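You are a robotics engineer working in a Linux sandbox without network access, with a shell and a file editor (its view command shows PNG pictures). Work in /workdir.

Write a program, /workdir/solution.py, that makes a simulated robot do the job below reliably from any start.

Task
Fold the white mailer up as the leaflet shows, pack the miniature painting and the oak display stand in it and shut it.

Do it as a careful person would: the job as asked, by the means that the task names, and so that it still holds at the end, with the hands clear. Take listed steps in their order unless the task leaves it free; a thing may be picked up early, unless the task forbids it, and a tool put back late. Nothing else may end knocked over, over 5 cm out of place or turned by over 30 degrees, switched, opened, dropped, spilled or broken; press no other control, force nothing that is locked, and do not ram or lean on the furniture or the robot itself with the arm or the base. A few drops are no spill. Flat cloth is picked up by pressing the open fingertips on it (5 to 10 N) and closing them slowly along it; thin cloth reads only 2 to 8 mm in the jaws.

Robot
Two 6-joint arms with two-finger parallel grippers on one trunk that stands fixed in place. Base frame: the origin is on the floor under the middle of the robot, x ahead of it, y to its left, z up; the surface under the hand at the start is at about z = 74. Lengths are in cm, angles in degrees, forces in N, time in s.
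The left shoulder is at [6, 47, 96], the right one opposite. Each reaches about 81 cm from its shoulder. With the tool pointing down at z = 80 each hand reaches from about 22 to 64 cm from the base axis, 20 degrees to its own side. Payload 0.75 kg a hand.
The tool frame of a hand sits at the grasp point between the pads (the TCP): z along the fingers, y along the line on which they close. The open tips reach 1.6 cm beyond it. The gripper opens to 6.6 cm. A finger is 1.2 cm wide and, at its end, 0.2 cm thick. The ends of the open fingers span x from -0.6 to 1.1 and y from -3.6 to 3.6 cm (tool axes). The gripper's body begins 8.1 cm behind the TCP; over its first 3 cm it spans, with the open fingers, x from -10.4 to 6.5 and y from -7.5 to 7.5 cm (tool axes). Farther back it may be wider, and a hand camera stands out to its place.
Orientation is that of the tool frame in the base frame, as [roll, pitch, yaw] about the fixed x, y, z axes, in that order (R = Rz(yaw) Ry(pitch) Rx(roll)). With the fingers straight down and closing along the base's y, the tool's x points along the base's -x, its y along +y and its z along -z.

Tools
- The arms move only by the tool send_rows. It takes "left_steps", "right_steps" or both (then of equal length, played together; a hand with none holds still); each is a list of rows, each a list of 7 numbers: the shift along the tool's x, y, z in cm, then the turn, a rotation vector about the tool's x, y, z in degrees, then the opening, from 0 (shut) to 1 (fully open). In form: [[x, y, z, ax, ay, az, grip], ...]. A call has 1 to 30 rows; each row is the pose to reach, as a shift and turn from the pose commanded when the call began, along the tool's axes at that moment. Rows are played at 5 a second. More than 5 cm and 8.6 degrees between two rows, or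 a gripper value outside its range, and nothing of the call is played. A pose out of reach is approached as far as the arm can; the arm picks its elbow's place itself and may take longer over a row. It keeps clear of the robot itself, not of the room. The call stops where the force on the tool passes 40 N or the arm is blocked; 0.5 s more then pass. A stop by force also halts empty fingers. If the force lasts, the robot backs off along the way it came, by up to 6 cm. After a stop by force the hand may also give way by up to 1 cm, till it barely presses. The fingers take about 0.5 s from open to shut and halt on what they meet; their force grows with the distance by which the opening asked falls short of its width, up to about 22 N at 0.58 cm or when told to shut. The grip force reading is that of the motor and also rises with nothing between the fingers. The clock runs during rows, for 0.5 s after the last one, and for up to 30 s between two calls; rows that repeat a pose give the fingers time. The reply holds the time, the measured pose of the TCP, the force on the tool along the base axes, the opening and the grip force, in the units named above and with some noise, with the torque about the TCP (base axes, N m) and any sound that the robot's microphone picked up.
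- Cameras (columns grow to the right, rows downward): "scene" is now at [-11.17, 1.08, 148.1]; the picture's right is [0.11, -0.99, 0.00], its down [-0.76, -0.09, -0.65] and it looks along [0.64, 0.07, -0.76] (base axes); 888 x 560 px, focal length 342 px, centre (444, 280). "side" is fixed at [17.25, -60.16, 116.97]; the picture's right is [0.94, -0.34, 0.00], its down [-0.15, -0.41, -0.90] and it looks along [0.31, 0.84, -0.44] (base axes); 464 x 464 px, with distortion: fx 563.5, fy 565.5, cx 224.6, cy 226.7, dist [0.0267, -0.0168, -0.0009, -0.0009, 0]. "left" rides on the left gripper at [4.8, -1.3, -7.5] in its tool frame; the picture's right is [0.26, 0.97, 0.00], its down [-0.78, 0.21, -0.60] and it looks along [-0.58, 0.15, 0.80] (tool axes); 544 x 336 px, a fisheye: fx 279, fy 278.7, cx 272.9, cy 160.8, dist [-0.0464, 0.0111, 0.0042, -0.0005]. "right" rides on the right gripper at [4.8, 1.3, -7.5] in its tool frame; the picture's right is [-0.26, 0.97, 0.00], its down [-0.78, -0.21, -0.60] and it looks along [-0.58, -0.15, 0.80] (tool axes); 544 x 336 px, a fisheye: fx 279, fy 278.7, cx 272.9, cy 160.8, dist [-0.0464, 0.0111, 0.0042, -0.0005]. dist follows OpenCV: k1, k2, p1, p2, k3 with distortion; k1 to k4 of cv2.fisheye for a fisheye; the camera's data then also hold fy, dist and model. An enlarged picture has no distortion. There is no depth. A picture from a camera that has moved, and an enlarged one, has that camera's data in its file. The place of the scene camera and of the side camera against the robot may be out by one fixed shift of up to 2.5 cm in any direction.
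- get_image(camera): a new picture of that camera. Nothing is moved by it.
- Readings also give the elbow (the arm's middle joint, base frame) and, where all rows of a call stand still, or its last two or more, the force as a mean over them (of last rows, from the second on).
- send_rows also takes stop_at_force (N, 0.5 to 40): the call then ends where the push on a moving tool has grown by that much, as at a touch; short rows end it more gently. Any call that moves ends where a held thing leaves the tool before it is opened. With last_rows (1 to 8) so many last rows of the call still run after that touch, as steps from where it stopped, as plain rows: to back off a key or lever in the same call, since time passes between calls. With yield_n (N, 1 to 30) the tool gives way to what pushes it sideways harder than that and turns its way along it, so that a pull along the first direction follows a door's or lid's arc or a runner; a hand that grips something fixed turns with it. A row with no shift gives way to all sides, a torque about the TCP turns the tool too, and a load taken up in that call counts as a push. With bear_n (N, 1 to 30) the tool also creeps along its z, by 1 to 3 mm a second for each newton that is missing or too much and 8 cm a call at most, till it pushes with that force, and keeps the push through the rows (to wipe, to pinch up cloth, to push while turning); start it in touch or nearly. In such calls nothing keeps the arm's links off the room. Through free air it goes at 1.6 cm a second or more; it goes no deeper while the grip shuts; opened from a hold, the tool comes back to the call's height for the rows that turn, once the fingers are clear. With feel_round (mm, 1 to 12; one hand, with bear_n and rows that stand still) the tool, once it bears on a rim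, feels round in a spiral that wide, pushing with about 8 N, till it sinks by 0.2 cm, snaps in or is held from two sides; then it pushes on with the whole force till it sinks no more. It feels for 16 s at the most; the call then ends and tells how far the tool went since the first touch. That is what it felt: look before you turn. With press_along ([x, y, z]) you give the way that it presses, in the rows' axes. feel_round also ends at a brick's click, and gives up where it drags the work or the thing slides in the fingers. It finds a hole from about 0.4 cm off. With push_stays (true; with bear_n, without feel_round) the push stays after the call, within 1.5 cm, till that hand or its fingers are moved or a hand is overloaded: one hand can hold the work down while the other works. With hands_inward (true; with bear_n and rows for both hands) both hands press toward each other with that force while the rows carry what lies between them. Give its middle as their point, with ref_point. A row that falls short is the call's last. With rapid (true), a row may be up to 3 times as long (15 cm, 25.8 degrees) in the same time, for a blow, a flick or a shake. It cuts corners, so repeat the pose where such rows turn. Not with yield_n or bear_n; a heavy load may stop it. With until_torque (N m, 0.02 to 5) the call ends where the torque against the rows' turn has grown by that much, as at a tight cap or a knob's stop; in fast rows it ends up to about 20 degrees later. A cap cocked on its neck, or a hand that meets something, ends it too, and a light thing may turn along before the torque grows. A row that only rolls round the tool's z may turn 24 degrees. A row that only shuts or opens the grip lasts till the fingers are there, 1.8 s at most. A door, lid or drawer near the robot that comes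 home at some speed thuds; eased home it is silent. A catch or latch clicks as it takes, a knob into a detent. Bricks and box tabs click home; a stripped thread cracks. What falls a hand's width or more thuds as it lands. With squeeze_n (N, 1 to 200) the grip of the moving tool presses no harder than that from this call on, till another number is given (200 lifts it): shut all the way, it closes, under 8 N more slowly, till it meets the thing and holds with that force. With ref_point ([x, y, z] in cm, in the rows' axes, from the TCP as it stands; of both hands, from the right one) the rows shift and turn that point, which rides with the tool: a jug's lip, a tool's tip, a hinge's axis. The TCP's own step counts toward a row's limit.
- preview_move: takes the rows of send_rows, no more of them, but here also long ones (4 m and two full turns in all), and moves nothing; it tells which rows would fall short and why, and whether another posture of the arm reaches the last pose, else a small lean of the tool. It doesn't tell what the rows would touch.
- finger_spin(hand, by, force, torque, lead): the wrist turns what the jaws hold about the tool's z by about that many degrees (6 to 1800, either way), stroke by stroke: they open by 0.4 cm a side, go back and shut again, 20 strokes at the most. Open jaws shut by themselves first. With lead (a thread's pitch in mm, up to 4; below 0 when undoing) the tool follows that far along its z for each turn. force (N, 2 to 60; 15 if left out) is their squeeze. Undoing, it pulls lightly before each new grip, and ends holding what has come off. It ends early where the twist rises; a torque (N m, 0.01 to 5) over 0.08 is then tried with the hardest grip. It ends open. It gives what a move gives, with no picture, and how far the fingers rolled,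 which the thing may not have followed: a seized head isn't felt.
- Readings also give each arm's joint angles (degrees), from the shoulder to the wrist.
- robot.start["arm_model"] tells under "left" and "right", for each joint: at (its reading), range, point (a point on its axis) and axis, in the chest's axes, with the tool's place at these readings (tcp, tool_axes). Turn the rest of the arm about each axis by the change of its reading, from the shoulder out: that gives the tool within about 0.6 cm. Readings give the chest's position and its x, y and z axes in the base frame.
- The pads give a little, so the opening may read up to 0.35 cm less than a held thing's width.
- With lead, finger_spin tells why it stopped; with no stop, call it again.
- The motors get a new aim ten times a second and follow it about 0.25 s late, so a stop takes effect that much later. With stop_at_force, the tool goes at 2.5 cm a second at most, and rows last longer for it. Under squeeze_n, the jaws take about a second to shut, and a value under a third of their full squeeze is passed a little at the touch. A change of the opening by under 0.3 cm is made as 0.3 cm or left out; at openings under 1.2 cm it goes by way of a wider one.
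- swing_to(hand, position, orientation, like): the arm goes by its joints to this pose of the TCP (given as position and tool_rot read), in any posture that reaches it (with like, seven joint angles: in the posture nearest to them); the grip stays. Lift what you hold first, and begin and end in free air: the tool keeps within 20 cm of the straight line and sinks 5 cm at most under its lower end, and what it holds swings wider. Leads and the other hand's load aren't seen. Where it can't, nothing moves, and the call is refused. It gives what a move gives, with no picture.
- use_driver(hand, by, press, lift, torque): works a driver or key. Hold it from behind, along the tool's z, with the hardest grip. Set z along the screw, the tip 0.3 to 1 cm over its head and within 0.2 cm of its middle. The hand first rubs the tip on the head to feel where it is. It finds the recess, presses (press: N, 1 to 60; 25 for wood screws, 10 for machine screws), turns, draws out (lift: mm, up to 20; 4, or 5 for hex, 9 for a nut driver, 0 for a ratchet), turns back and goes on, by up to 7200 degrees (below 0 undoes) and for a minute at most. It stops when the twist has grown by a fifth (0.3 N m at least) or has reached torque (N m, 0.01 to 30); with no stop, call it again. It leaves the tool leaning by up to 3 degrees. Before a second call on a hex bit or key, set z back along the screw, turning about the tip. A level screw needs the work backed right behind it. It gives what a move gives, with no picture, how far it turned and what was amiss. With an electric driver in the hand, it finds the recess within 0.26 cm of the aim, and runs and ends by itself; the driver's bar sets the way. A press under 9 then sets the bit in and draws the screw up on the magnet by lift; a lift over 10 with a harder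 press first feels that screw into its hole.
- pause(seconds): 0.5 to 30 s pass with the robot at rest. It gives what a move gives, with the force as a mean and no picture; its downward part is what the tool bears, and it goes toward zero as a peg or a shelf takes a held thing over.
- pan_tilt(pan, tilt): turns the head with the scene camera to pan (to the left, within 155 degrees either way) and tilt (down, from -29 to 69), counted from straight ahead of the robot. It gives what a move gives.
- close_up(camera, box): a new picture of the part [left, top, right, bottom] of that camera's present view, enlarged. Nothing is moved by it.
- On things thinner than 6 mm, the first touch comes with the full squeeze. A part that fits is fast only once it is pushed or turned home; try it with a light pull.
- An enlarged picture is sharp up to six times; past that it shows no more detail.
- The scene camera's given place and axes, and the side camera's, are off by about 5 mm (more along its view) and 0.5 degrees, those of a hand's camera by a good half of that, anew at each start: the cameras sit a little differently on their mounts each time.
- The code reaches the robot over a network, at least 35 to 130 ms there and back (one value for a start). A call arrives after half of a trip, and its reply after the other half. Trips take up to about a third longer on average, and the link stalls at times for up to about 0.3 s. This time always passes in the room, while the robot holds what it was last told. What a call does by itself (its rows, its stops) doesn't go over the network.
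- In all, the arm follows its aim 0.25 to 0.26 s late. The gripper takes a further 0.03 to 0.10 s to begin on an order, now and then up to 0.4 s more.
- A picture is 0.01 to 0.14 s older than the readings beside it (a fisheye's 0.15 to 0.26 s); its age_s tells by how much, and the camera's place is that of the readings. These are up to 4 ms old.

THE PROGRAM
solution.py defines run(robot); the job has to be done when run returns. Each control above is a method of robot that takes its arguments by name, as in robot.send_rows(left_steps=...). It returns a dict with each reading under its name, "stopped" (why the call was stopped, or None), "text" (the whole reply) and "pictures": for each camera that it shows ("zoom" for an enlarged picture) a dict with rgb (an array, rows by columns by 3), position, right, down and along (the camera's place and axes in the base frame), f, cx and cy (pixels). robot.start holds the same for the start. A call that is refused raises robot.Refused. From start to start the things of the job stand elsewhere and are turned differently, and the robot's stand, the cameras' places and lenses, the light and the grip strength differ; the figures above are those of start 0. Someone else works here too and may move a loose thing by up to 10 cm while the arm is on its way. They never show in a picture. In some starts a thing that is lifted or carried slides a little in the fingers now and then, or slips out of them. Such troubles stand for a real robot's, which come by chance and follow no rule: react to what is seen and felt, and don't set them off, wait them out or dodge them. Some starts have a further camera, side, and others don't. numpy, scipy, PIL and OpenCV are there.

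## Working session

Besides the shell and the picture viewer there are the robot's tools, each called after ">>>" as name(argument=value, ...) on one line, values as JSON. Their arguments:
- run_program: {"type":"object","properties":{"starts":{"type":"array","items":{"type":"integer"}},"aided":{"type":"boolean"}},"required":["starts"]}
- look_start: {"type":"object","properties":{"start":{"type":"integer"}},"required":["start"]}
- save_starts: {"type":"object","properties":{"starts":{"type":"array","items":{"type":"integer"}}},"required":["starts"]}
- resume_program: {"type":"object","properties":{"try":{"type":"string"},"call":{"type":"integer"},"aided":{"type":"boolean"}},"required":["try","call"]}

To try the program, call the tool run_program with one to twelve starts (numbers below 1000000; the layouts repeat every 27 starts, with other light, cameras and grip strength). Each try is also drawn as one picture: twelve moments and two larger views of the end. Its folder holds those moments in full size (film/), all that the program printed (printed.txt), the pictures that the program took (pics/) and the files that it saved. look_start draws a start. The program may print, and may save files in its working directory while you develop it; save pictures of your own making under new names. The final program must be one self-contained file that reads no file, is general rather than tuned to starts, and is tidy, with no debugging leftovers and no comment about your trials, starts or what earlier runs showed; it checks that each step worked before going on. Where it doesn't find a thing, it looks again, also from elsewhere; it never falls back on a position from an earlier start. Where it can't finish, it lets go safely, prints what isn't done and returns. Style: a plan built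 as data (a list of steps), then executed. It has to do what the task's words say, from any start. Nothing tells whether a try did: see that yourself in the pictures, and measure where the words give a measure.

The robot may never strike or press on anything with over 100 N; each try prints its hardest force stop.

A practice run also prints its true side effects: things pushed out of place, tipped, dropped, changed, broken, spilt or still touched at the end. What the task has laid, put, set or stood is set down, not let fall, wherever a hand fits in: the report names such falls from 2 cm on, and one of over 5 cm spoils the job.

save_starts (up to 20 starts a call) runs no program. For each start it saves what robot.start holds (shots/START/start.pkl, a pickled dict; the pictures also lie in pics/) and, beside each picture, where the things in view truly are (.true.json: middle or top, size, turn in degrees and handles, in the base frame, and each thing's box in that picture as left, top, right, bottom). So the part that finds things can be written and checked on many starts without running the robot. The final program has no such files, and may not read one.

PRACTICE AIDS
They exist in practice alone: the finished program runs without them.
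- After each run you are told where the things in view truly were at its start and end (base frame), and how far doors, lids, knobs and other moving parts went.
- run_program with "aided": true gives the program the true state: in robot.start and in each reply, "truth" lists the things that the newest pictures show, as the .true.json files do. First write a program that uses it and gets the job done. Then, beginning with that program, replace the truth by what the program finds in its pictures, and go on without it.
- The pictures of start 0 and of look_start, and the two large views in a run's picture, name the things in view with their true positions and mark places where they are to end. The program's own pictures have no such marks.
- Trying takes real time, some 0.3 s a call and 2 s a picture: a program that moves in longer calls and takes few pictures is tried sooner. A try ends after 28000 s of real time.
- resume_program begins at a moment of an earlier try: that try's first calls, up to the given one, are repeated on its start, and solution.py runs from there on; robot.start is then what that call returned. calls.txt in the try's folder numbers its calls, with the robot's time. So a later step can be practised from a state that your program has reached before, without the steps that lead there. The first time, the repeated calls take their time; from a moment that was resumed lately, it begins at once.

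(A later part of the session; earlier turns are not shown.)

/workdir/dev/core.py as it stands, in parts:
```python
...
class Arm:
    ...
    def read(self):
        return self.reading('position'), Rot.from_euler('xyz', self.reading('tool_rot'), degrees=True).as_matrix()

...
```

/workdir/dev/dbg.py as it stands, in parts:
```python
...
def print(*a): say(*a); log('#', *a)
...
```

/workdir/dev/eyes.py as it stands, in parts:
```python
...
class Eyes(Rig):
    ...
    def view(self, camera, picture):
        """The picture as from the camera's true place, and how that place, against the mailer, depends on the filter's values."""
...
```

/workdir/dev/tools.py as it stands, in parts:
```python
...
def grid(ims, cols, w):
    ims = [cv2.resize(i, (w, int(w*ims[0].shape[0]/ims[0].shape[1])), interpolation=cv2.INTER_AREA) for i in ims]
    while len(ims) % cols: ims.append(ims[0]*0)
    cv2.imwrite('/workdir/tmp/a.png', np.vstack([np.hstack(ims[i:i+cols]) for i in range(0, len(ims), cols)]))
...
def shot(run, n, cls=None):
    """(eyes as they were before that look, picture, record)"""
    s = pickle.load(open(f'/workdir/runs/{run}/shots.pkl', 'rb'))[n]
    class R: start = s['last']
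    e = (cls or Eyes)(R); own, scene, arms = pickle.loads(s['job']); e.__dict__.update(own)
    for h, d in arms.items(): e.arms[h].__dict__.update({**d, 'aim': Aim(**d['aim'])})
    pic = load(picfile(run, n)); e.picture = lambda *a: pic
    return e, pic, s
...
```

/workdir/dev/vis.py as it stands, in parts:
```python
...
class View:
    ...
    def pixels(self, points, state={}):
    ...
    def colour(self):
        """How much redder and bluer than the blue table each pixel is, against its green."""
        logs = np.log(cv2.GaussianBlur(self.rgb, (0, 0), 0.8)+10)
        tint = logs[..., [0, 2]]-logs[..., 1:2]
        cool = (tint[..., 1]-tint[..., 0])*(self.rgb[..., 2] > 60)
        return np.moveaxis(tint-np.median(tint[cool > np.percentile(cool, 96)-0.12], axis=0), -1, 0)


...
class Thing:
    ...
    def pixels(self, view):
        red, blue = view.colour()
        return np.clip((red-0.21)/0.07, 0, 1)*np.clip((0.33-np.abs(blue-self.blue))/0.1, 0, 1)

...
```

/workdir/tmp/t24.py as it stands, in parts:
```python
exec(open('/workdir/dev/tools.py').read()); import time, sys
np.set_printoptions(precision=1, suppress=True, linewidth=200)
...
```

View /workdir/tmp/a.png

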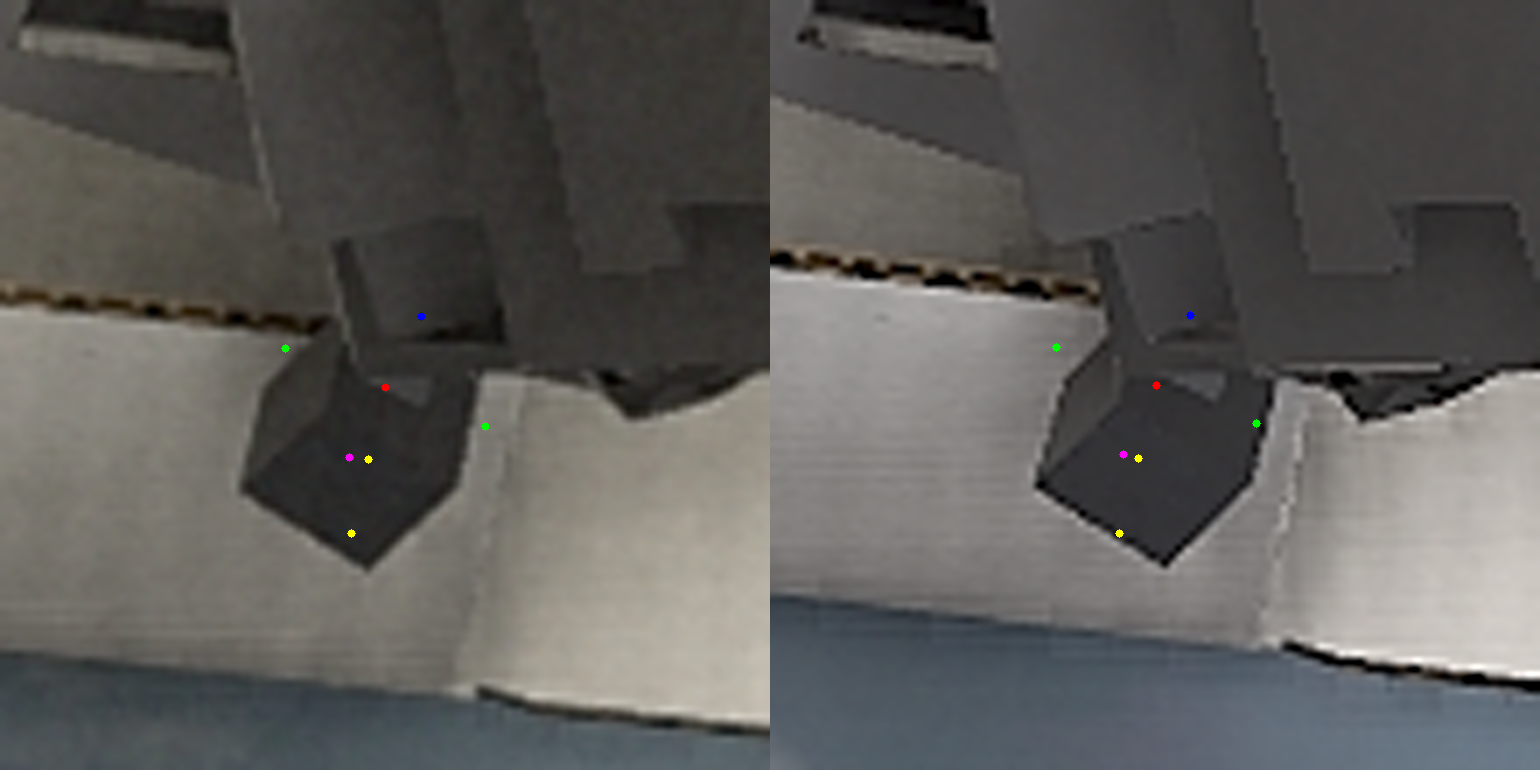

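```bash
cd /workdir; for s in 1 2 5 7; do echo "-- $s"; sed -n '/== 11/,/raise_side:5/p' runs/062_start$s/log.txt | grep -E 'brace|grip|look.*f=' | head -14 | cut -c1-200; done
```

```text
-- 1
612 brace:7 r 9.28,0.33,1.81 m0.0,-0.0,-0.0 gap3.57 g0 F13,-6,8 
614 brace:9 r 9.17,3.87,1.90 m0.1,0.0,-0.1 gap3.57 g0 F12,-9,8 f=90
616 grip:2 r 8.99,3.99,1.84 m0.0,-0.1,-0.0 gap0.21 g23 F11,-6,5 RbE=90
618 brace:11 r 8.96,3.85,1.58 m0.0,-0.3,-0.3 gap0.21 g20 F12,-8,14 b=74 f=92
619 brace:9 r 9.42,3.73,1.48 m-0.1,0.2,0.3 gap3.6 g0 F-16,8,-11 f=90 RbE=81 RfE=81
620 grip:2 r 9.03,3.94,1.86 m-0.0,-0.0,-0.1 gap0.21 g18 F14,-6,6 RbE=90 RfE=86
623 brace:11 r 8.93,3.85,1.63 m0.1,-0.3,-0.4 gap0.21 g21 F12,-8,15 b=77 f=92
  look#46 scene ok 250 0.65 err -0.00,0.01,-0.00,-0.01,0.01,0.00 at 37.10,4.29,-88.86 off -0.2,-0.1,0.1 f=91/92 b=78/77 lid=2/-0
631 brace:17 r 8.94,3.78,1.60 m0.2,-0.3,-0.3 gap0.21 g21 F-4,3,26 box 37.3,4.4,-88
  look#47 scene ok 251 0.65 err 0.00,0.01,-0.00,-0.01,0.01,0.00 at 37.10,4.30,-88.77 off -0.2,-0.1,-0.8 f=91/92 b=77/77 lid=2/-0
632 brace:17 r 8.98,3.76,1.60 m0.1,-0.3,-0.3 gap0.21 g20 F2,0,29 
-- 2
670 brace:7 r 9.15,0.44,1.99 m0.1,-0.1,-0.2 gap3.64 g0 F12,-6,6 
672 brace:9 r 9.14,3.70,1.83 m0.2,0.2,-0.0 gap3.64 g0 F12,-8,6 f=90
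674 grip:2 r 8.73,3.76,1.85 m0.3,0.1,-0.0 gap0.2 g33 F2,-5,6 box 38.4,3.3,-91 RbE=88
676 brace:11 r 8.62,3.58,1.55 m0.4,0.0,-0.3 gap0.23 g20 F11,-9,14 b=72 f=92
678 brace:9 r 9.30,3.73,1.55 m-0.0,0.2,0.2 gap3.61 g0 F-15,7,-10 RbE=79 RfE=73
679 grip:2 r 8.89,3.69,1.86 m0.1,0.2,-0.1 gap0.26 g14 F6,-6,4 RbE=86 RfE=79
682 brace:11 r 8.79,3.51,1.52 m0.2,0.1,-0.3 gap0.21 g20 F7,-7,15 box 38.4,3.2,-92 b=78 RbE=89
  look#48 scene ok 246 0.63 err 0.00,0.03,-0.01,-0.01,-0.00,-0.00 at 37.86,3.54,-91.11 off -0.5,0.2,0.9 f=92/92 b=79/78 lid=1/-0
690 brace:17 r 8.72,3.63,1.51 m0.2,0.1,-0.3 gap0.2 g20 F0,-0,24 
  look#49 scene ok 240 0.62 err -0.00,0.03,-0.00,-0.01,-0.00,-0.00 at 37.87,3.54,-91.11 off -0.5,0.2,0.9 f=92/92 b=78/78 lid=1/-0
692 brace:17 r 8.76,3.63,1.51 m0.2,0.1,-0.3 gap0.21 g20 F7,-6,33 
-- 5
-- 7
670 brace:7 r 9.32,1.09,1.95 m-0.0,-0.2,-0.2 gap3.75 g0 F12,-6,6 
672 brace:9 r 9.27,3.92,1.80 m0.0,-0.0,-0.0 gap3.75 g0 F11,-8,6 box 38.3,4.3,-88 f=92
673 grip:2 r 8.76,3.81,1.87 m0.2,0.1,-0.1 gap0.2 g29 F10,-5,4 RbE=88
675 brace:11 r 8.67,3.69,1.68 m0.3,-0.1,-0.4 gap0.2 g28 F7,-8,13 b=69 RbE=90
676 brace:9 r 9.42,3.81,1.36 m-0.1,0.1,0.4 gap3.58 g0 F-14,7,-10 RbE=81
678 grip:2 r 8.80,3.89,1.77 m0.2,0.0,0.0 gap0.2 g29 F2,-1,-2 RbE=89
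680 brace:11 r 8.73,3.62,1.44 m0.3,-0.0,-0.2 gap0.2 g29 F7,-7,13 box 38.3,4.2,-89 b=73
  look#55 scene ok 214 0.56 err 0.02,0.00,0.00,0.01,-0.00,-0.10 at 38.10,4.06,-89.21 off -0.2,-0.1,-1.2 f=93/92 b=76/74 lid=-1/0
688 brace:17 r 8.93,3.40,1.30 m0.2,0.1,-0.0 gap0.2 g29 F-8,4,12 box 38.4,4.2,-89 b=76
  look#56 scene ok 211 0.55 err 0.03,0.01,-0.00,0.00,-0.00,-0.10 at 38.14,4.04,-89.54 off -0.3,-0.2,-0.5 f=92/92 b=78/76 lid=-1/0
690 brace:17 r 8.98,3.29,1.12 m0.1,0.2,0.1 gap0.2 g29 F-9,3,10 b=80
```

```bash
cd /workdir; sed -n '/== 11/,/== 13/p' runs/062_start7/log.txt | grep -E 'roll_side|grip|wait|click|look.*f=' | cut -c1-170; for s in 5 0 7 12; do echo "-- $s"; grep -E -B3 'not where it was' runs/062_start$s/log.txt | grep -E 'spot|#' | cut -c1-200 | head -12; done
```

```text
673 grip:2 r 8.76,3.81,1.87 m0.2,0.1,-0.1 gap0.2 g29 F10,-5,4 RbE=88
678 grip:2 r 8.80,3.89,1.77 m0.2,0.0,0.0 gap0.2 g29 F2,-1,-2 RbE=89
  look#55 scene ok 214 0.56 err 0.02,0.00,0.00,0.01,-0.00,-0.10 at 38.10,4.06,-89.21 off -0.2,-0.1,-1.2 f=93/92 b=76/74 lid=-1/0
  look#56 scene ok 211 0.55 err 0.03,0.01,-0.00,0.00,-0.00,-0.10 at 38.14,4.04,-89.54 off -0.3,-0.2,-0.5 f=92/92 b=78/76 lid=-1/0
706 roll_side:9 l -17.43,-1.27,5.48 m0.0,0.1,-0.0 gap2.97 g0 F-1,-8,7 LbE=83 LfE=86
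711 roll_side:11 l -6.57,-1.34,6.41 m-0.3,0.1,0.1 gap4.14 g0 F-9,-6,9 LbE=90 LfE=90 Lin=49 Lout=90 Ltop=52
712 roll_side:11 l -6.15,-1.42,4.81 m-0.4,0.2,0.1 gap3.61 g0 F-10,-7,6 box 38.6,4.0,-90 b=86 Lin=56 Lout=85 Ltop=74
713 roll_side:11 l -6.41,-1.31,3.02 m-0.0,0.1,0.3 gap3.33 g1 F-8,-4,7 Lin=62 Lout=89 Ltop=91
715 roll_side:11 l -6.27,-1.20,1.66 m0.1,0.0,-0.0 gap3.33 g0 F-9,-5,6 Ltop=98
716 grip:2 l -8.66,-1.25,1.83 m-0.3,0.0,-0.3 gap0.87 g19 F10,5,1 box 38.5,4.2,-91 b=88 Lin=107 Ltop=73 RbE=88
718 roll_side:17 l -8.68,-1.17,1.75 m-0.3,-0.0,-0.7 gap0.84 g20 F-3,-7,23 
  wait Lin=103 Ltop=77
  ! send_rows ['heard: click, click']
722 roll_side:17 l -8.68,-1.15,1.72 m-0.3,-0.0,-0.6 gap0.87 g21 F-12,-11,26 Lin=100 Ltop=80
  wait 
726 roll_side:22 l -8.83,-1.21,1.60 m-0.1,0.0,-0.1 gap2.49 g0 F7,4,-6 
728 roll_side:24 l -11.00,-5.19,10.96 m0.0,-0.0,-0.0 gap6.61 g0 F12,8,-6 
  look#58 scene ok 238 0.73 err -0.40,-0.01,0.00,0.01,-0.01,0.80 at 38.86,3.64,-92.18 off -0.1,-0.3,-1.2 f=89/90 b=90/89 lid=-1/0 Lout=90/90
746 grip:2 l -9.14,-2.27,3.54 m0.2,-0.1,0.1 gap0.87 g21 F-6,-5,4 box 39.0,4.2,-91
  look#60 scene ok 237 0.72 err 0.02,0.00,-0.00,0.01,-0.00,-0.02 at 37.59,4.37,-90.16 off -0.1,-0.2,-1.2 f=90/90 b=90/89 lid=-1/0
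766 grip:2 l -9.01,-2.35,3.53 m0.0,-0.0,0.1 gap0.87 g20 F-0,1,2 
784 roll_side:9 r 17.42,-1.41,5.37 m-0.0,0.2,0.1 gap2.97 g0 F3,-4,7 RbE=83 RfE=86
789 roll_side:11 r 6.36,-1.48,6.49 m0.5,0.3,-0.0 gap4.14 g0 F13,-5,6 RbE=90 RfE=90 Rin=51 Rout=90 Rtop=44
790 roll_side:11 r 5.99,-1.65,4.65 m0.6,0.4,0.2 gap3.61 g0 F12,-7,6 Rin=53 Rout=84 Rtop=75
791 roll_side:11 r 6.16,-1.44,3.04 m0.3,0.2,0.3 gap3.33 g0 F12,-6,5 Rin=59 Rout=88 Rtop=88
792 roll_side:11 r 5.95,-1.31,1.67 m0.3,0.1,-0.0 gap3.3 g0 F14,-6,6 Rin=58 Rtop=97
794 grip:2 r 8.57,-1.37,1.73 m0.4,0.2,-0.2 gap1.34 g14 F-14,4,-6 box 37.5,4.5,-89 Rin=103 Rtop=71
797 roll_side:17 r 8.71,-1.26,1.70 m0.3,0.1,-0.6 gap0.84 g21 F7,-7,24 Rin=109 Rout=90
  wait Rin=106 Rtop=74
801 roll_side:17 r 8.66,-1.22,1.58 m0.3,0.0,-0.5 gap0.84 g21 F14,-10,26 Rin=102 Rtop=79
  ! pause ['heard: click, click']
  wait 
805 roll_side:22 r 9.00,-1.32,1.23 m-0.0,0.1,0.3 gap2.55 g0 F-11,6,-7 Rin=100
806 roll_side:24 r 10.97,-5.32,10.64 m-0.0,0.1,0.3 gap6.61 g0 F-15,7,-6 
  look#63 scene ok 186 0.74 err -0.01,0.01,-0.00,0.01,0.00,-0.07 at 37.50,4.38,-89.51 off -0.1,-0.2,-0.5 f=89/90 b=91/89 lid=-1/0 Rout=90/90
-- 5
  spot#20 painting left None true 25.9,46.7,74.9,76
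# Try 1 to move the painting clear of the folding: the miniature painting is not where it was
  spot#23 painting left None true 25.9,46.7,74.9,76
# Try 2 to move the painting clear of the folding: the miniature painting is not where it was
  spot#26 painting left None true 25.9,46.7,74.9,76
# Try 3 to move the painting clear of the folding: the miniature painting is not where it was
  spot#29 painting left None true 25.9,46.7,74.9,76
# Try 4 to move the painting clear of the folding: the miniature painting is not where it was
-- 0
  spot#64 painting left None true 42.0,49.6,74.9,-180
# Try 1 to pack the painting: the miniature painting is not where it was
  spot#67 painting left None true 42.0,49.6,74.9,-180
# Try 2 to pack the painting: the miniature painting is not where it was
-- 7
  spot#20 painting left None true 28.4,43.5,74.9,88
# Try 1 to move the painting clear of the folding: the miniature painting is not where it was
  spot#23 painting left None true 28.4,43.5,74.9,88
# Try 2 to move the painting clear of the folding: the miniature painting is not where it was
-- 12
  spot#20 painting left None true 54.8,36.6,74.9,-46
# Try 1 to move the painting clear of the folding: the miniature painting is not where it was
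  spot#23 painting left None true 54.8,36.6,74.9,-46
# Try 2 to move the painting clear of the folding: the miniature painting is not where it was
```

```bash
cd /workdir; cat > tmp/v.py <<'E'
exec(open('/workdir/dev/tools.py').read())
P=Thing('miniature painting', (10, 5, 1.8), 0., 'left', (42, 49), (-2.6, 0.55))
ims=[]
for r,n in (('062_start5',20),('062_start0',64),('062_start7',20),('062_start12',20)):
    e,pic,s=shot(r,n); view=e.view('left',pic)[0]
    ims.append(pic['rgb'][...,::-1].copy()); ims.append(np.repeat((P.pixels(view)*255).astype(np.uint8)[...,None],3,2))
    red,blue=view.colour(); t=s['items'][P.name]['centre']; u,v=view.pixels(np.array(t)+[0,0,.9]).astype(int)
    print(r,u,v,red[v-5:v+5,u-5:u+5].mean(),blue[v-5:v+5,u-5:u+5].mean(), pic['rgb'][v-5:v+5,u-5:u+5].mean((0,1)))
grid(ims,4,400)
E
python3 tmp/v.py
```

```text
062_start5 268 65 0.18357018 -0.11849921 [251.82 254.7  254.62]
062_start0 287 58 0.3565844 0.054499578 [80.62 64.81 75.95]
062_start7 283 76 0.27467477 -0.07373573 [173.96 155.97 159.83]
062_start12 262 59 0.3266965 -0.047260303 [184.01 151.68 156.63]
```

View /workdir/tmp/a.png

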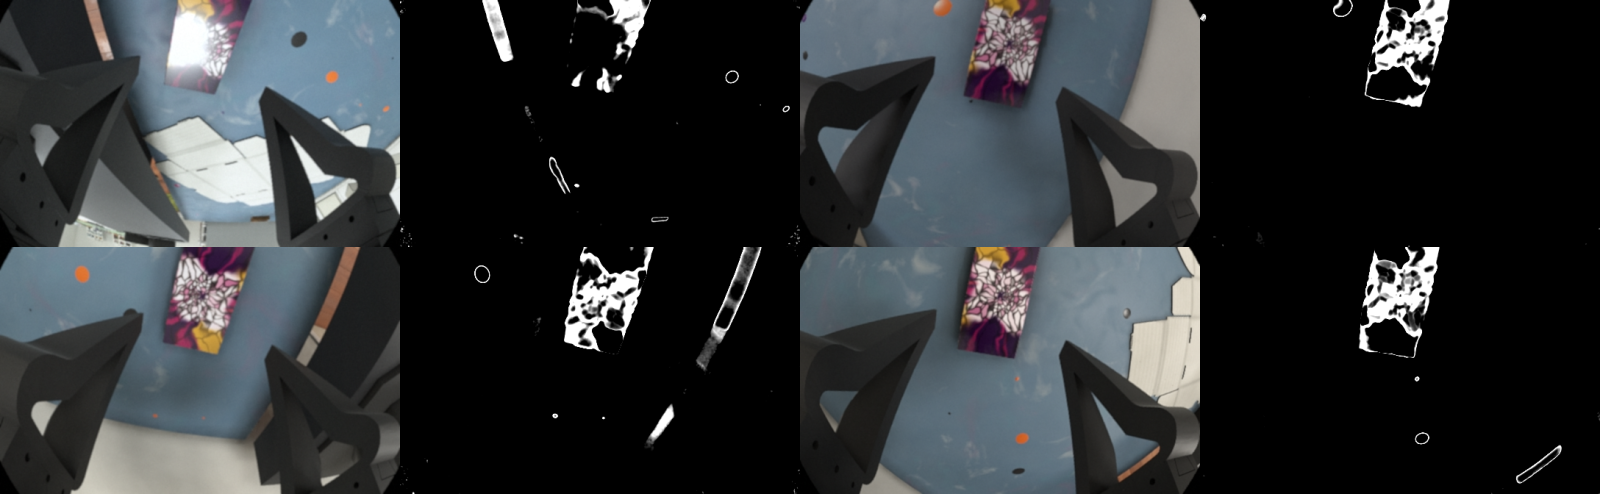

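```bash
cd /workdir; sed -n '/== 4/,/== 5/p' runs/062_start8/log.txt | cut -c1-190 | head -40;  sed -n '/== 6/,/Try 3/p' runs/062_start8/log.txt | grep -v -E 'drag|land|touched|aside' | cut -c1-190
```

```text
== 4 lift the right side off the table t=167
173 straddle:9 r 15.69,0.12,6.77 m-0.1,-0.1,0.2 gap6.27 g0 F12,-10,2 
174 straddle:10 r 15.57,-0.10,2.98 m0.0,0.1,0.0 gap6.27 g0 F-4,2,6 
  look#29 right ok 95 0.55 err -0.20,0.31,0.08,-0.00,0.18,0.07 at 33.20,0.82,-91.03 off 0.4,-1.1,-1.0 Rin=0/-0
176 land:2 r 15.73,-0.18,1.16 m-0.2,0.2,0.1 gap6.27 g0 F11,-9,3 
178 land:3 r 15.65,-0.02,0.27 m-0.1,0.0,0.0 gap6.27 g0 F6,-4,3 
  touched right 0.27 -> 0.29
179 straddle:16 r 15.59,0.04,0.26 m-0.0,-0.0,0.0 gap6.27 g0 F-10,6,12 
180 straddle:17 r 15.64,0.04,0.24 m-0.1,-0.0,0.1 gap5.37 g9 F11,-8,25 box 32.8,1.8,-90
184 straddle:26 r 16.38,-0.28,0.40 m-0.8,0.3,-0.1 gap3.66 g0 F16,-7,11 box 32.5,1.1,-90
187 straddle:29 r 15.67,0.09,0.27 m-0.1,-0.1,0.0 gap6.3 g0 F-10,7,-3 box 32.9,1.6,-90 Rin=3
189 rise:2 r 15.55,0.01,9.84 m0.0,-0.0,0.2 gap6.33 g0 F1,-2,-9 
194 aside:3 r 27.81,3.32,19.05 m-0.0,-0.0,-0.1 gap6.6 g0 F-7,11,-3 
  look#30 scene ok 270 0.66 err 0.02,0.12,-0.00,0.01,-0.02,-0.04 at 33.15,0.84,-91.30 off 0.2,-0.8,-1.3 Rin=5/3
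# Try 1 to lift the right side off the table: the right inner is at 5 degrees
  look#31 scene ok 275 0.67 err 0.02,0.10,0.00,0.01,-0.02,-0.04 at 33.14,0.85,-91.30 off 0.2,-0.8,-1.3 Rin=5/3
202 straddle:9 r 15.47,0.08,6.89 m0.1,-0.1,0.1 gap6.3 g0 F11,-9,1 
203 straddle:10 r 15.53,0.07,2.97 m0.0,-0.1,0.0 gap6.3 g0 F-2,3,5 
  look#32 right ok 99 0.57 err -0.18,0.28,0.08,-0.06,0.22,-0.01 at 33.27,0.61,-91.21 off 0.4,-1.0,-1.2 Rin=4/3
205 land:2 r 15.59,-0.02,1.31 m-0.0,0.0,-0.0 gap6.3 g0 F11,-9,4 
207 land:3 r 15.49,0.10,0.40 m0.1,-0.1,-0.1 gap6.3 g0 F-1,1,3 
  touched right 0.40 -> 0.36
208 straddle:16 r 15.58,0.01,0.24 m-0.0,-0.0,0.1 gap6.3 g0 F-10,7,12 
209 straddle:17 r 15.67,0.01,0.25 m-0.1,-0.0,0.1 gap5.43 g9 F13,-8,24 Rin=1
213 straddle:26 r 15.50,0.02,0.42 m0.1,-0.0,-0.1 gap5.34 g9 F12,-5,18 Rin=49
216 straddle:29 r 15.65,0.02,0.27 m-0.1,-0.0,0.0 gap6.27 g1 F-12,9,-3 box 32.9,1.3,-90 Rin=20
218 rise:2 r 15.50,0.05,9.96 m0.1,-0.0,0.0 gap6.24 g0 F1,-2,-9 
222 aside:3 r 27.57,3.37,19.01 m-0.0,-0.0,-0.0 gap6.54 g0 F-8,14,-1 
  look#33 scene ok 266 0.65 err 0.02,0.15,0.00,-0.00,-0.03,-0.10 at 33.08,0.47,-91.23 off 0.3,-0.8,-1.2 Rin=21/20
== 5 lift the left wing off the table t=224
== 6 fold the front wall up t=266
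271 straddle:9 l 4.07,-5.48,6.86 m-0.1,0.2,0.1 gap6.6 g0 F-19,-1,0 
272 straddle:10 l 3.94,-5.41,2.95 m0.1,0.1,0.0 gap6.6 g0 F3,-0,4 
  look#38 left ok 118 0.62 err 0.13,0.08,-0.01,-0.03,0.10,0.35 at 33.32,8.22,-68.64 off 0.4,-0.8,-1.6 f=-0/0
276 straddle:16 l 3.93,-5.16,0.17 m0.1,-0.1,0.1 gap6.6 g0 F9,1,25 
278 straddle:17 l 3.92,-5.38,0.15 m0.1,0.1,0.1 gap6.12 g6 F0,-2,13 
282 straddle:26 l 3.75,-5.46,0.31 m0.2,0.2,-0.0 gap4.32 g0 F-13,-4,14 f=2
285 straddle:29 l 3.96,-5.28,0.15 m0.0,-0.0,0.1 gap6.6 g0 F4,-1,8 
287 rise:2 l 4.02,-5.31,9.72 m-0.0,0.0,0.3 gap6.6 g0 F0,-0,-8 
# Try 1 to fold the front wall up: the front wall slipped from the fingers
288 withdraw:5 l 4.03,-8.58,9.69 m-0.0,-0.0,-0.1 gap6.6 g0 F-8,0,-2 
289 withdraw:11 l 4.03,-8.61,14.75 m0.0,-0.2,0.4 gap6.6 g0 F0,1,-8 
290 withdraw:11 l 4.06,-8.71,14.84 m-0.0,-0.1,0.3 gap6.6 g0 F23,1,0 
293 withdraw:11 l -20.86,-8.59,19.20 m-0.1,-0.2,-0.1 gap6.6 g0 F13,1,-1 
  look#39 scene ok 240 0.58 err 0.01,-0.13,0.00,0.01,-0.01,0.14 at 33.40,8.32,-68.45 off 0.5,-0.7,-1.5 f=3/2
301 straddle:9 l 3.99,-5.06,6.95 m0.0,-0.2,0.1 gap6.6 g0 F-18,-1,2 
302 straddle:10 l 4.05,-5.18,3.02 m-0.1,-0.1,-0.0 gap6.6 g0 F2,0,4 
  look#40 left ok 120 0.64 err 0.10,0.03,0.01,0.03,0.06,0.34 at 33.36,8.27,-68.77 off 0.5,-0.7,-1.8 f=2/2
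306 straddle:16 l 3.81,-5.21,0.17 m0.2,-0.1,0.1 gap6.6 g0 F2,1,23 
307 straddle:17 l 3.85,-5.26,0.17 m0.1,-0.0,0.1 gap6.27 g8 F-13,-2,9 
312 straddle:26 l 3.77,-5.84,0.26 m0.2,0.5,0.0 gap4.38 g0 F-12,-6,13 f=10
315 straddle:29 l 3.95,-5.46,0.14 m0.1,0.2,0.2 gap6.6 g0 F4,0,6 box 33.2,9.1,-67
316 rise:2 l 3.94,-5.35,9.69 m0.1,0.0,0.3 gap6.6 g0 F-1,-1,-7 
# Try 2 to fold the front wall up: the front wall slipped from the fingers
318 withdraw:5 l 3.91,-8.65,9.64 m0.0,0.0,-0.1 gap6.6 g0 F-10,-2,-3 
319 withdraw:11 l 3.92,-8.74,14.56 m0.0,-0.1,0.5 gap6.6 g0 F-1,1,-8 
320 withdraw:11 l 3.93,-8.82,14.77 m0.0,0.0,0.3 gap6.6 g0 F22,1,-1 
323 withdraw:11 l -20.88,-8.74,19.16 m-0.1,-0.1,-0.1 gap6.6 g0 F12,-0,-0 
  look#41 scene ok 251 0.61 err 0.02,-0.10,-0.00,0.00,-0.00,0.08 at 33.65,8.42,-68.42 off 0.5,-0.7,-1.4 f=11/10
330 straddle:9 l 4.03,-5.41,7.05 m-0.0,0.1,-0.1 gap6.6 g0 F-19,-0,1 
331 straddle:10 l 4.05,-5.28,2.96 m-0.0,-0.0,0.0 gap6.6 g0 F4,0,5 
  look#42 left ok 118 0.62 err 0.11,0.01,0.00,-0.01,0.04,0.30 at 33.59,8.39,-68.70 off 0.4,-0.7,-1.7 f=11/10
336 straddle:16 l 3.92,-5.19,0.16 m0.1,-0.1,0.1 gap6.6 g0 F5,2,21 
337 straddle:17 l 3.90,-5.21,0.14 m0.1,-0.1,0.2 gap6.12 g10 F-15,-1,20 
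341 straddle:26 l 3.89,-5.76,0.32 m0.1,0.5,-0.0 gap5.4 g9 F-14,-8,18 f=64
344 straddle:29 l 3.96,-5.55,0.13 m0.0,0.2,0.2 gap6.57 g0 F3,-1,7 f=29
345 straddle:16 l 3.93,-5.43,0.09 m0.1,0.1,0.2 gap6.57 g0 F12,-2,2 
347 straddle:17 l 3.91,-5.72,0.12 m0.1,0.4,0.2 gap4.26 g4 F-9,-1,6 box 33.2,9.1,-68 f=38
  ! send_rows ['stopped in row 11 (left hand): the held thing left the tool; the commanded pose is now the measured one']
  ! send_rows ['stopped in row 4 (left hand): the held thing left the tool; the commanded pose is now the measured one']
357 straddle:26 l 3.69,-5.80,0.44 m0.3,0.5,-0.1 gap3.6 g3 F-19,-9,8 box 32.9,9.2,-67 f=96
360 straddle:29 l 4.02,-5.44,0.11 m-0.0,0.1,0.2 gap6.54 g0 F3,0,7 box 33.2,9.1,-67 f=48
361 straddle:16 l 3.93,-5.42,0.09 m0.1,0.1,0.2 gap6.57 g0 F13,2,2 
362 straddle:17 l 3.89,-5.73,0.11 m0.1,0.4,0.2 gap4.35 g0 F-5,-2,10 
364 straddle:21 l 3.94,-5.93,0.12 m0.1,0.6,0.2 gap2.94 g1 F-11,-2,6 box 33.0,8.9,-67 f=55
365 straddle:21 l 3.89,-5.76,0.12 m0.1,0.5,0.2 gap1.44 g2 F-5,-1,11 box 33.1,9.0,-68 f=71
367 straddle:21 l 3.97,-5.90,0.10 m0.0,0.6,0.2 gap0.33 g9 F-18,-6,10 f=82
368 fold_front:6 l 3.89,-5.49,0.09 m0.1,-0.2,0.3 gap0.99 g2 F13,0,-5 box 33.8,9.3,-68 f=75
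370 fold_front:7 l 3.96,-5.63,1.06 m0.0,-0.1,0.4 gap0.99 g1 F18,3,-9 box 33.6,9.2,-68 tilt4 b=2 f=71
372 grip:2 l 3.68,-5.69,1.12 m0.3,-0.0,0.3 gap0.21 g21 F19,3,-0 box 33.2,9.3,-68 tilt4 f=82
378 fold_front:9 l 3.77,-4.80,0.45 m0.2,0.2,0.5 gap0.27 g18 F-20,-11,9 box 33.9,9.5,-68 tilt1 f=134
  wait 
  ! send_rows ['stopped in row 4 (left hand): the force on the tool passed its limit at 57 N (the readings are from after the stop); the commanded pose is now the measured one']
397 fold_front:11 l 3.79,-4.79,1.00 m0.0,0.0,-0.0 gap0.24 g18 F-3,-1,0 box 33.8,9.4,-67 tilt3 f=132
# Try 3 to fold the front wall up: stopped in row 4 (left hand): the force on the tool passed its limit at 57 N (the readings are from after the stop); the commanded pose is now the measured
```

```bash
cd /workdir; sed -n '/Try 3 to fold the front/,$p' runs/062_start8/log.txt | cut -c1-190 | head -14; for s in 0 2 12; do echo "-- $s"; sed -n '/== 6/,/== 7/p' runs/062_start$s/log.txt | grep -E 'straddle:(16|17|21|26)|fold_front|grip|#.*Try|!' | cut -c1-170 | head -30; done
```

```text
# Try 3 to fold the front wall up: stopped in row 4 (left hand): the force on the tool passed its limit at 57 N (the readings are from after the stop); the commanded pose is now the measured
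398 withdraw:5 l 3.79,-4.80,1.01 m0.0,0.0,-0.0 gap1.77 g1 F7,4,0 box 34.3,9.6,-67 tilt1 b=0 f=118
399 withdraw:11 l 3.44,-1.32,3.91 m0.4,0.3,0.9 gap1.74 g1 F-9,-8,-3 box 37.1,11.3,-66 tilt8 b=3 f=110 lid=2
400 withdraw:11 l 3.74,-1.12,11.44 m0.1,0.1,0.6 gap1.74 g1 F1,-0,-8 box 37.1,10.9,-66 tilt21 f=97
404 withdraw:11 l -20.98,-1.14,16.02 m-0.0,0.1,-0.0 gap1.77 g2 F10,9,-6 box 28.7,32.0,-86 tilt28
  look#43 scene NO 8 0.02 err -0.09,-0.06,0.00,-0.00,-0.00,-0.45 at 33.51,8.34,-68.35 off 0.0,-25.5,14.7 f=62/80
  look#45 scene ok 205 0.48 err -0.25,1.54,0.03,0.06,0.06,-0.45 at 35.03,32.84,-86.63 off 1.5,-1.0,-3.6 f=79/80
== 7 raise the back wall t=411
# Try 1 to raise the back wall: the right hand cannot reach [33.8 19.7 82. ]
  look#46 scene ok 222 0.52 err 0.00,-0.00,-0.00,-0.00,0.00,0.04 at 35.04,32.83,-86.60 off 1.5,-1.0,-3.6 f=79/80 b=-1/-1
# Try 2 to raise the back wall: the right hand cannot reach [33.8 19.7 82. ]
  look#47 scene ok 220 0.52 err 0.00,-0.00,-0.00,-0.00,0.00,0.02 at 35.04,32.83,-86.59 off 1.5,-1.0,-3.6 f=79/80 b=-1/-1
# Try 3 to raise the back wall: the right hand cannot reach [33.8 19.7 82. ]
  look#48 scene ok 222 0.52 err -0.00,-0.01,-0.00,-0.00,0.00,0.02 at 35.05,32.83,-86.61 off 1.5,-1.0,-3.6 f=79/80 b=-1/-1
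-- 0
299 straddle:16 l 4.10,-5.24,0.22 m-0.1,-0.1,0.1 gap6.6 g0 F5,2,23 
300 straddle:17 l 4.01,-5.34,0.24 m-0.0,0.0,0.1 gap6.27 g8 F19,-1,12 box 33.3,8.7,-69
304 straddle:26 l 3.76,-5.83,0.28 m0.2,0.5,0.0 gap4.27 g0 F-15,-8,14 f=8
# Try 1 to fold the front wall up: the front wall slipped from the fingers
328 straddle:16 l 4.00,-5.36,0.21 m-0.0,0.1,0.1 gap6.6 g1 F5,1,23 
330 straddle:17 l 4.00,-5.37,0.22 m0.0,0.1,0.1 gap6.15 g8 F5,-2,11 box 33.5,8.9,-69
334 straddle:26 l 3.90,-5.65,0.37 m0.1,0.3,-0.1 gap5.51 g8 F-18,-9,18 box 33.7,9.0,-68 f=60
338 straddle:16 l 4.03,-5.47,0.21 m-0.0,0.2,0.1 gap6.58 g0 F17,-3,7 
339 straddle:17 l 3.98,-5.68,0.19 m0.0,0.4,0.1 gap4.61 g3 F-7,-1,9 f=32
344 straddle:26 l 3.76,-5.68,0.49 m0.2,0.4,-0.2 gap3.67 g4 F-20,-8,9 box 33.5,9.0,-69 f=95
348 straddle:16 l 3.89,-5.49,0.22 m0.1,0.2,0.1 gap6.54 g0 F13,-1,4 
350 straddle:17 l 3.93,-5.75,0.20 m0.1,0.4,0.1 gap4.27 g0 F-10,-1,8 box 33.5,8.9,-69
351 straddle:21 l 3.91,-5.88,0.21 m0.1,0.6,0.1 gap2.86 g1 F-17,-3,8 f=56
352 straddle:21 l 3.93,-5.87,0.20 m0.1,0.6,0.1 gap1.39 g1 F-21,-4,10 f=71
354 straddle:21 l 3.97,-5.89,0.20 m0.0,0.6,0.1 gap0.27 g11 F-20,-4,10 f=84
355 fold_front:6 l 3.90,-5.61,0.18 m0.1,-0.0,0.2 gap1.0 g1 F22,0,-5 box 34.0,9.1,-69 f=75
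356 fold_front:7 l 3.71,-5.69,0.95 m0.3,-0.0,0.5 gap1.02 g1 F1,0,-9 box 33.9,9.2,-69 tilt3 b=2 f=71
358 grip:2 l 3.85,-5.67,1.15 m0.2,-0.0,0.3 gap0.2 g22 F10,2,-7 box 33.6,9.0,-69 tilt4 f=82
363 fold_front:9 l 4.14,-4.76,1.77 m-0.1,0.1,-0.8 gap0.36 g22 F-22,-11,20 box 34.3,9.0,-68 tilt7 b=7 f=126
384 fold_front:11 l 3.54,-5.66,0.47 m0.5,-0.1,1.0 gap0.2 g22 F19,2,-3 box 33.5,9.3,-68 f=84 LfE=-1 RfE=-1
385 fold_front:13 l 4.00,-5.84,0.97 m-0.0,0.1,0.5 gap2.5 g0 F-5,0,-8 f=81
386 fold_front:14 l 3.99,-6.85,10.02 m0.0,0.1,0.4 gap2.5 g0 F-2,0,-8 
-- 2
246 straddle:16 l 4.08,-5.31,0.26 m-0.1,0.0,0.0 gap6.58 g0 F-1,-0,23 
247 straddle:17 l 4.07,-5.29,0.28 m-0.1,-0.0,0.0 gap6.36 g9 F21,-1,11 
251 straddle:26 l 3.90,-5.78,0.41 m0.1,0.5,-0.1 gap4.17 g0 F-14,-8,13 f=14
# Try 1 to fold the front wall up: the front wall slipped from the fingers
276 straddle:16 l 3.99,-5.22,0.23 m0.0,-0.1,0.1 gap6.6 g0 F-12,0,29 
278 straddle:17 l 3.98,-5.27,0.24 m0.0,-0.0,0.1 gap6.12 g10 F-8,-2,19 
283 straddle:26 l 3.99,-5.84,0.44 m0.0,0.5,-0.1 gap5.26 g8 F-11,-7,16 f=67
287 straddle:16 l 3.97,-5.45,0.25 m0.0,0.1,0.1 gap6.54 g0 F-16,-2,9 
288 straddle:17 l 4.02,-5.63,0.24 m-0.0,0.3,0.1 gap4.63 g6 F-8,-1,4 
  ! send_rows ['stopped in row 12 (left hand): the held thing left the tool; the commanded pose is now the measured one']
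296 straddle:26 l 4.01,-5.46,0.98 m-0.0,0.2,-0.7 gap3.89 g7 F-19,-7,13 f=87
300 straddle:16 l 4.07,-5.14,0.28 m-0.1,-0.2,0.0 gap6.6 g0 F-13,2,12 
302 straddle:17 l 3.96,-5.46,0.24 m0.0,0.2,0.1 gap4.51 g0 F-7,-2,8 box 34.5,8.5,-67
303 straddle:21 l 3.99,-5.63,0.26 m0.0,0.3,0.0 gap3.04 g2 F-16,-2,6 box 34.3,8.5,-67 f=53
305 straddle:21 l 3.98,-5.70,0.26 m0.0,0.4,0.0 gap1.66 g2 F-2,-2,9 f=68
  ! send_rows ['stopped in row 4 (left hand): the held thing left the tool; the commanded pose is now the measured one']
  ! swing_to ['stopped (left hand): the held thing left the tool; the commanded pose is now the measured one']
309 straddle:21 l 4.03,-5.57,0.28 m-0.0,0.3,0.0 gap0.36 g3 F3,-0,2 f=81
310 straddle:21 l 4.03,-5.44,0.27 m-0.0,0.1,0.0 gap0.26 g11 F-3,-2,-0 f=85
312 fold_front:6 l 4.08,-5.73,1.01 m-0.1,0.1,-0.7 gap0.84 g2 F17,2,-6 box 34.5,8.5,-67 tilt3 b=3 f=73
313 fold_front:7 l 3.93,-5.73,2.05 m0.1,0.0,-0.6 gap0.92 g1 F-3,1,-8 box 34.5,8.6,-67 tilt6 f=70 lid=2
315 grip:2 l 4.37,-5.74,2.03 m-0.4,0.0,-0.6 gap0.21 g20 F10,2,1 box 34.3,8.1,-67 tilt7 b=5 f=79
321 fold_front:9 l 4.59,-4.83,2.96 m-0.6,0.2,-2.0 gap0.53 g20 F-21,-13,19 box 35.0,8.2,-66 tilt13 b=13 f=118 Lout=2 lid=0
342 fold_front:11 l 3.84,-5.77,1.16 m0.2,-0.0,0.3 gap0.21 g18 F16,2,-2 box 34.1,8.6,-67 tilt3 b=2 f=80
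342 fold_front:13 l 4.35,-5.71,2.45 m-0.3,-0.1,-1.0 gap2.5 g0 F-0,1,-10 box 34.1,8.6,-67 b=0 f=74
344 fold_front:14 l 4.33,-7.02,11.27 m-0.3,0.3,-0.9 gap2.5 g0 F-1,0,-8 
-- 12
281 straddle:16 l 4.03,-5.17,0.15 m-0.0,-0.1,0.2 gap6.6 g0 F10,1,24 
282 straddle:17 l 4.02,-5.18,0.16 m-0.0,-0.1,0.1 gap6.38 g9 F16,-0,11 
286 straddle:26 l 3.86,-5.99,0.19 m0.1,0.7,0.1 gap4.17 g0 F-15,-9,12 box 33.5,8.4,-68 f=9
# Try 1 to fold the front wall up: the front wall slipped from the fingers
311 straddle:16 l 3.95,-5.22,0.09 m0.0,-0.1,0.2 gap6.6 g0 F14,1,26 
312 straddle:17 l 3.91,-5.63,0.09 m0.1,0.3,0.2 gap5.65 g7 F-11,-2,7 box 34.0,8.6,-67
  ! send_rows ['stopped in row 13 (left hand): the force on the tool passed its limit at 40 N (the readings are from after the stop); the commanded pose is now the measur
  ! swing_to ['stopped (left hand): the held thing left the tool; the commanded pose is now the measured one']
318 straddle:26 l 3.93,-8.16,1.47 m-0.0,0.1,-0.1 gap4.3 g0 F-5,-2,-0 box 33.4,8.3,-68 tilt1 b=-2 f=14
# Try 2 to fold the front wall up: stopped in row 13 (left hand): the force on the tool passed its limit at 40 N (the readings are from after the stop); the commanded pos
354 straddle:16 l 3.91,-5.23,0.15 m0.1,-0.1,0.2 gap6.6 g1 F5,1,25 
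355 straddle:17 l 3.89,-5.24,0.15 m0.1,-0.1,0.2 gap6.03 g9 F6,-3,20 
359 straddle:26 l 3.91,-5.69,0.31 m0.1,0.4,-0.0 gap5.28 g8 F-17,-9,17 f=67
363 straddle:16 l 3.88,-5.33,0.18 m0.1,0.0,0.1 gap6.6 g0 F-10,1,8 
365 straddle:17 l 3.89,-5.66,0.15 m0.1,0.4,0.1 gap4.42 g5 F0,-1,6 box 33.8,8.7,-66 f=35
370 straddle:26 l 3.76,-5.55,0.38 m0.2,0.2,-0.1 gap3.55 g4 F-19,-7,9 f=97
374 straddle:16 l 3.92,-5.26,0.18 m0.1,-0.0,0.1 gap6.6 g0 F-17,0,11 
376 straddle:17 l 3.88,-5.59,0.15 m0.1,0.3,0.1 gap4.2 g0 F-14,-1,7 box 33.8,8.6,-66
377 straddle:21 l 3.89,-5.77,0.16 m0.1,0.5,0.1 gap2.77 g0 F-19,-3,8 f=56
379 straddle:21 l 3.92,-5.78,0.16 m0.1,0.5,0.1 gap1.23 g2 F-7,-2,11 box 33.6,8.5,-66 f=73
380 straddle:21 l 3.98,-5.71,0.16 m0.0,0.4,0.1 gap0.25 g10 F-21,-4,9 f=86
382 fold_front:6 l 4.05,-5.43,0.14 m-0.1,-0.2,0.2 gap1.1 g1 F20,1,-4 box 34.3,8.7,-66 f=76
383 fold_front:7 l 3.87,-5.58,1.01 m0.1,-0.1,0.4 gap1.05 g1 F4,1,-8 box 34.2,8.9,-66 tilt3 b=2 f=71
385 grip:2 l 3.94,-5.82,1.01 m0.1,0.1,0.4 gap0.35 g6 F20,2,-6 box 33.7,8.6,-66 tilt4 f=78
390 fold_front:9 l 4.16,-4.42,1.67 m-0.2,-0.2,-0.7 gap0.3 g24 F-23,-10,19 box 34.8,8.9,-65 tilt7 b=7 f=127
410 fold_front:11 l 3.56,-5.65,0.43 m0.4,-0.1,1.0 gap0.2 g24 F19,2,4 box 33.6,9.0,-65 f=84
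412 fold_front:13 l 3.74,-5.84,0.86 m0.3,0.1,0.6 gap2.5 g0 F-3,1,-9 f=81
413 fold_front:14 l 3.87,-6.84,9.91 m0.1,0.1,0.5 gap2.5 g0 F-3,1,-10 
```

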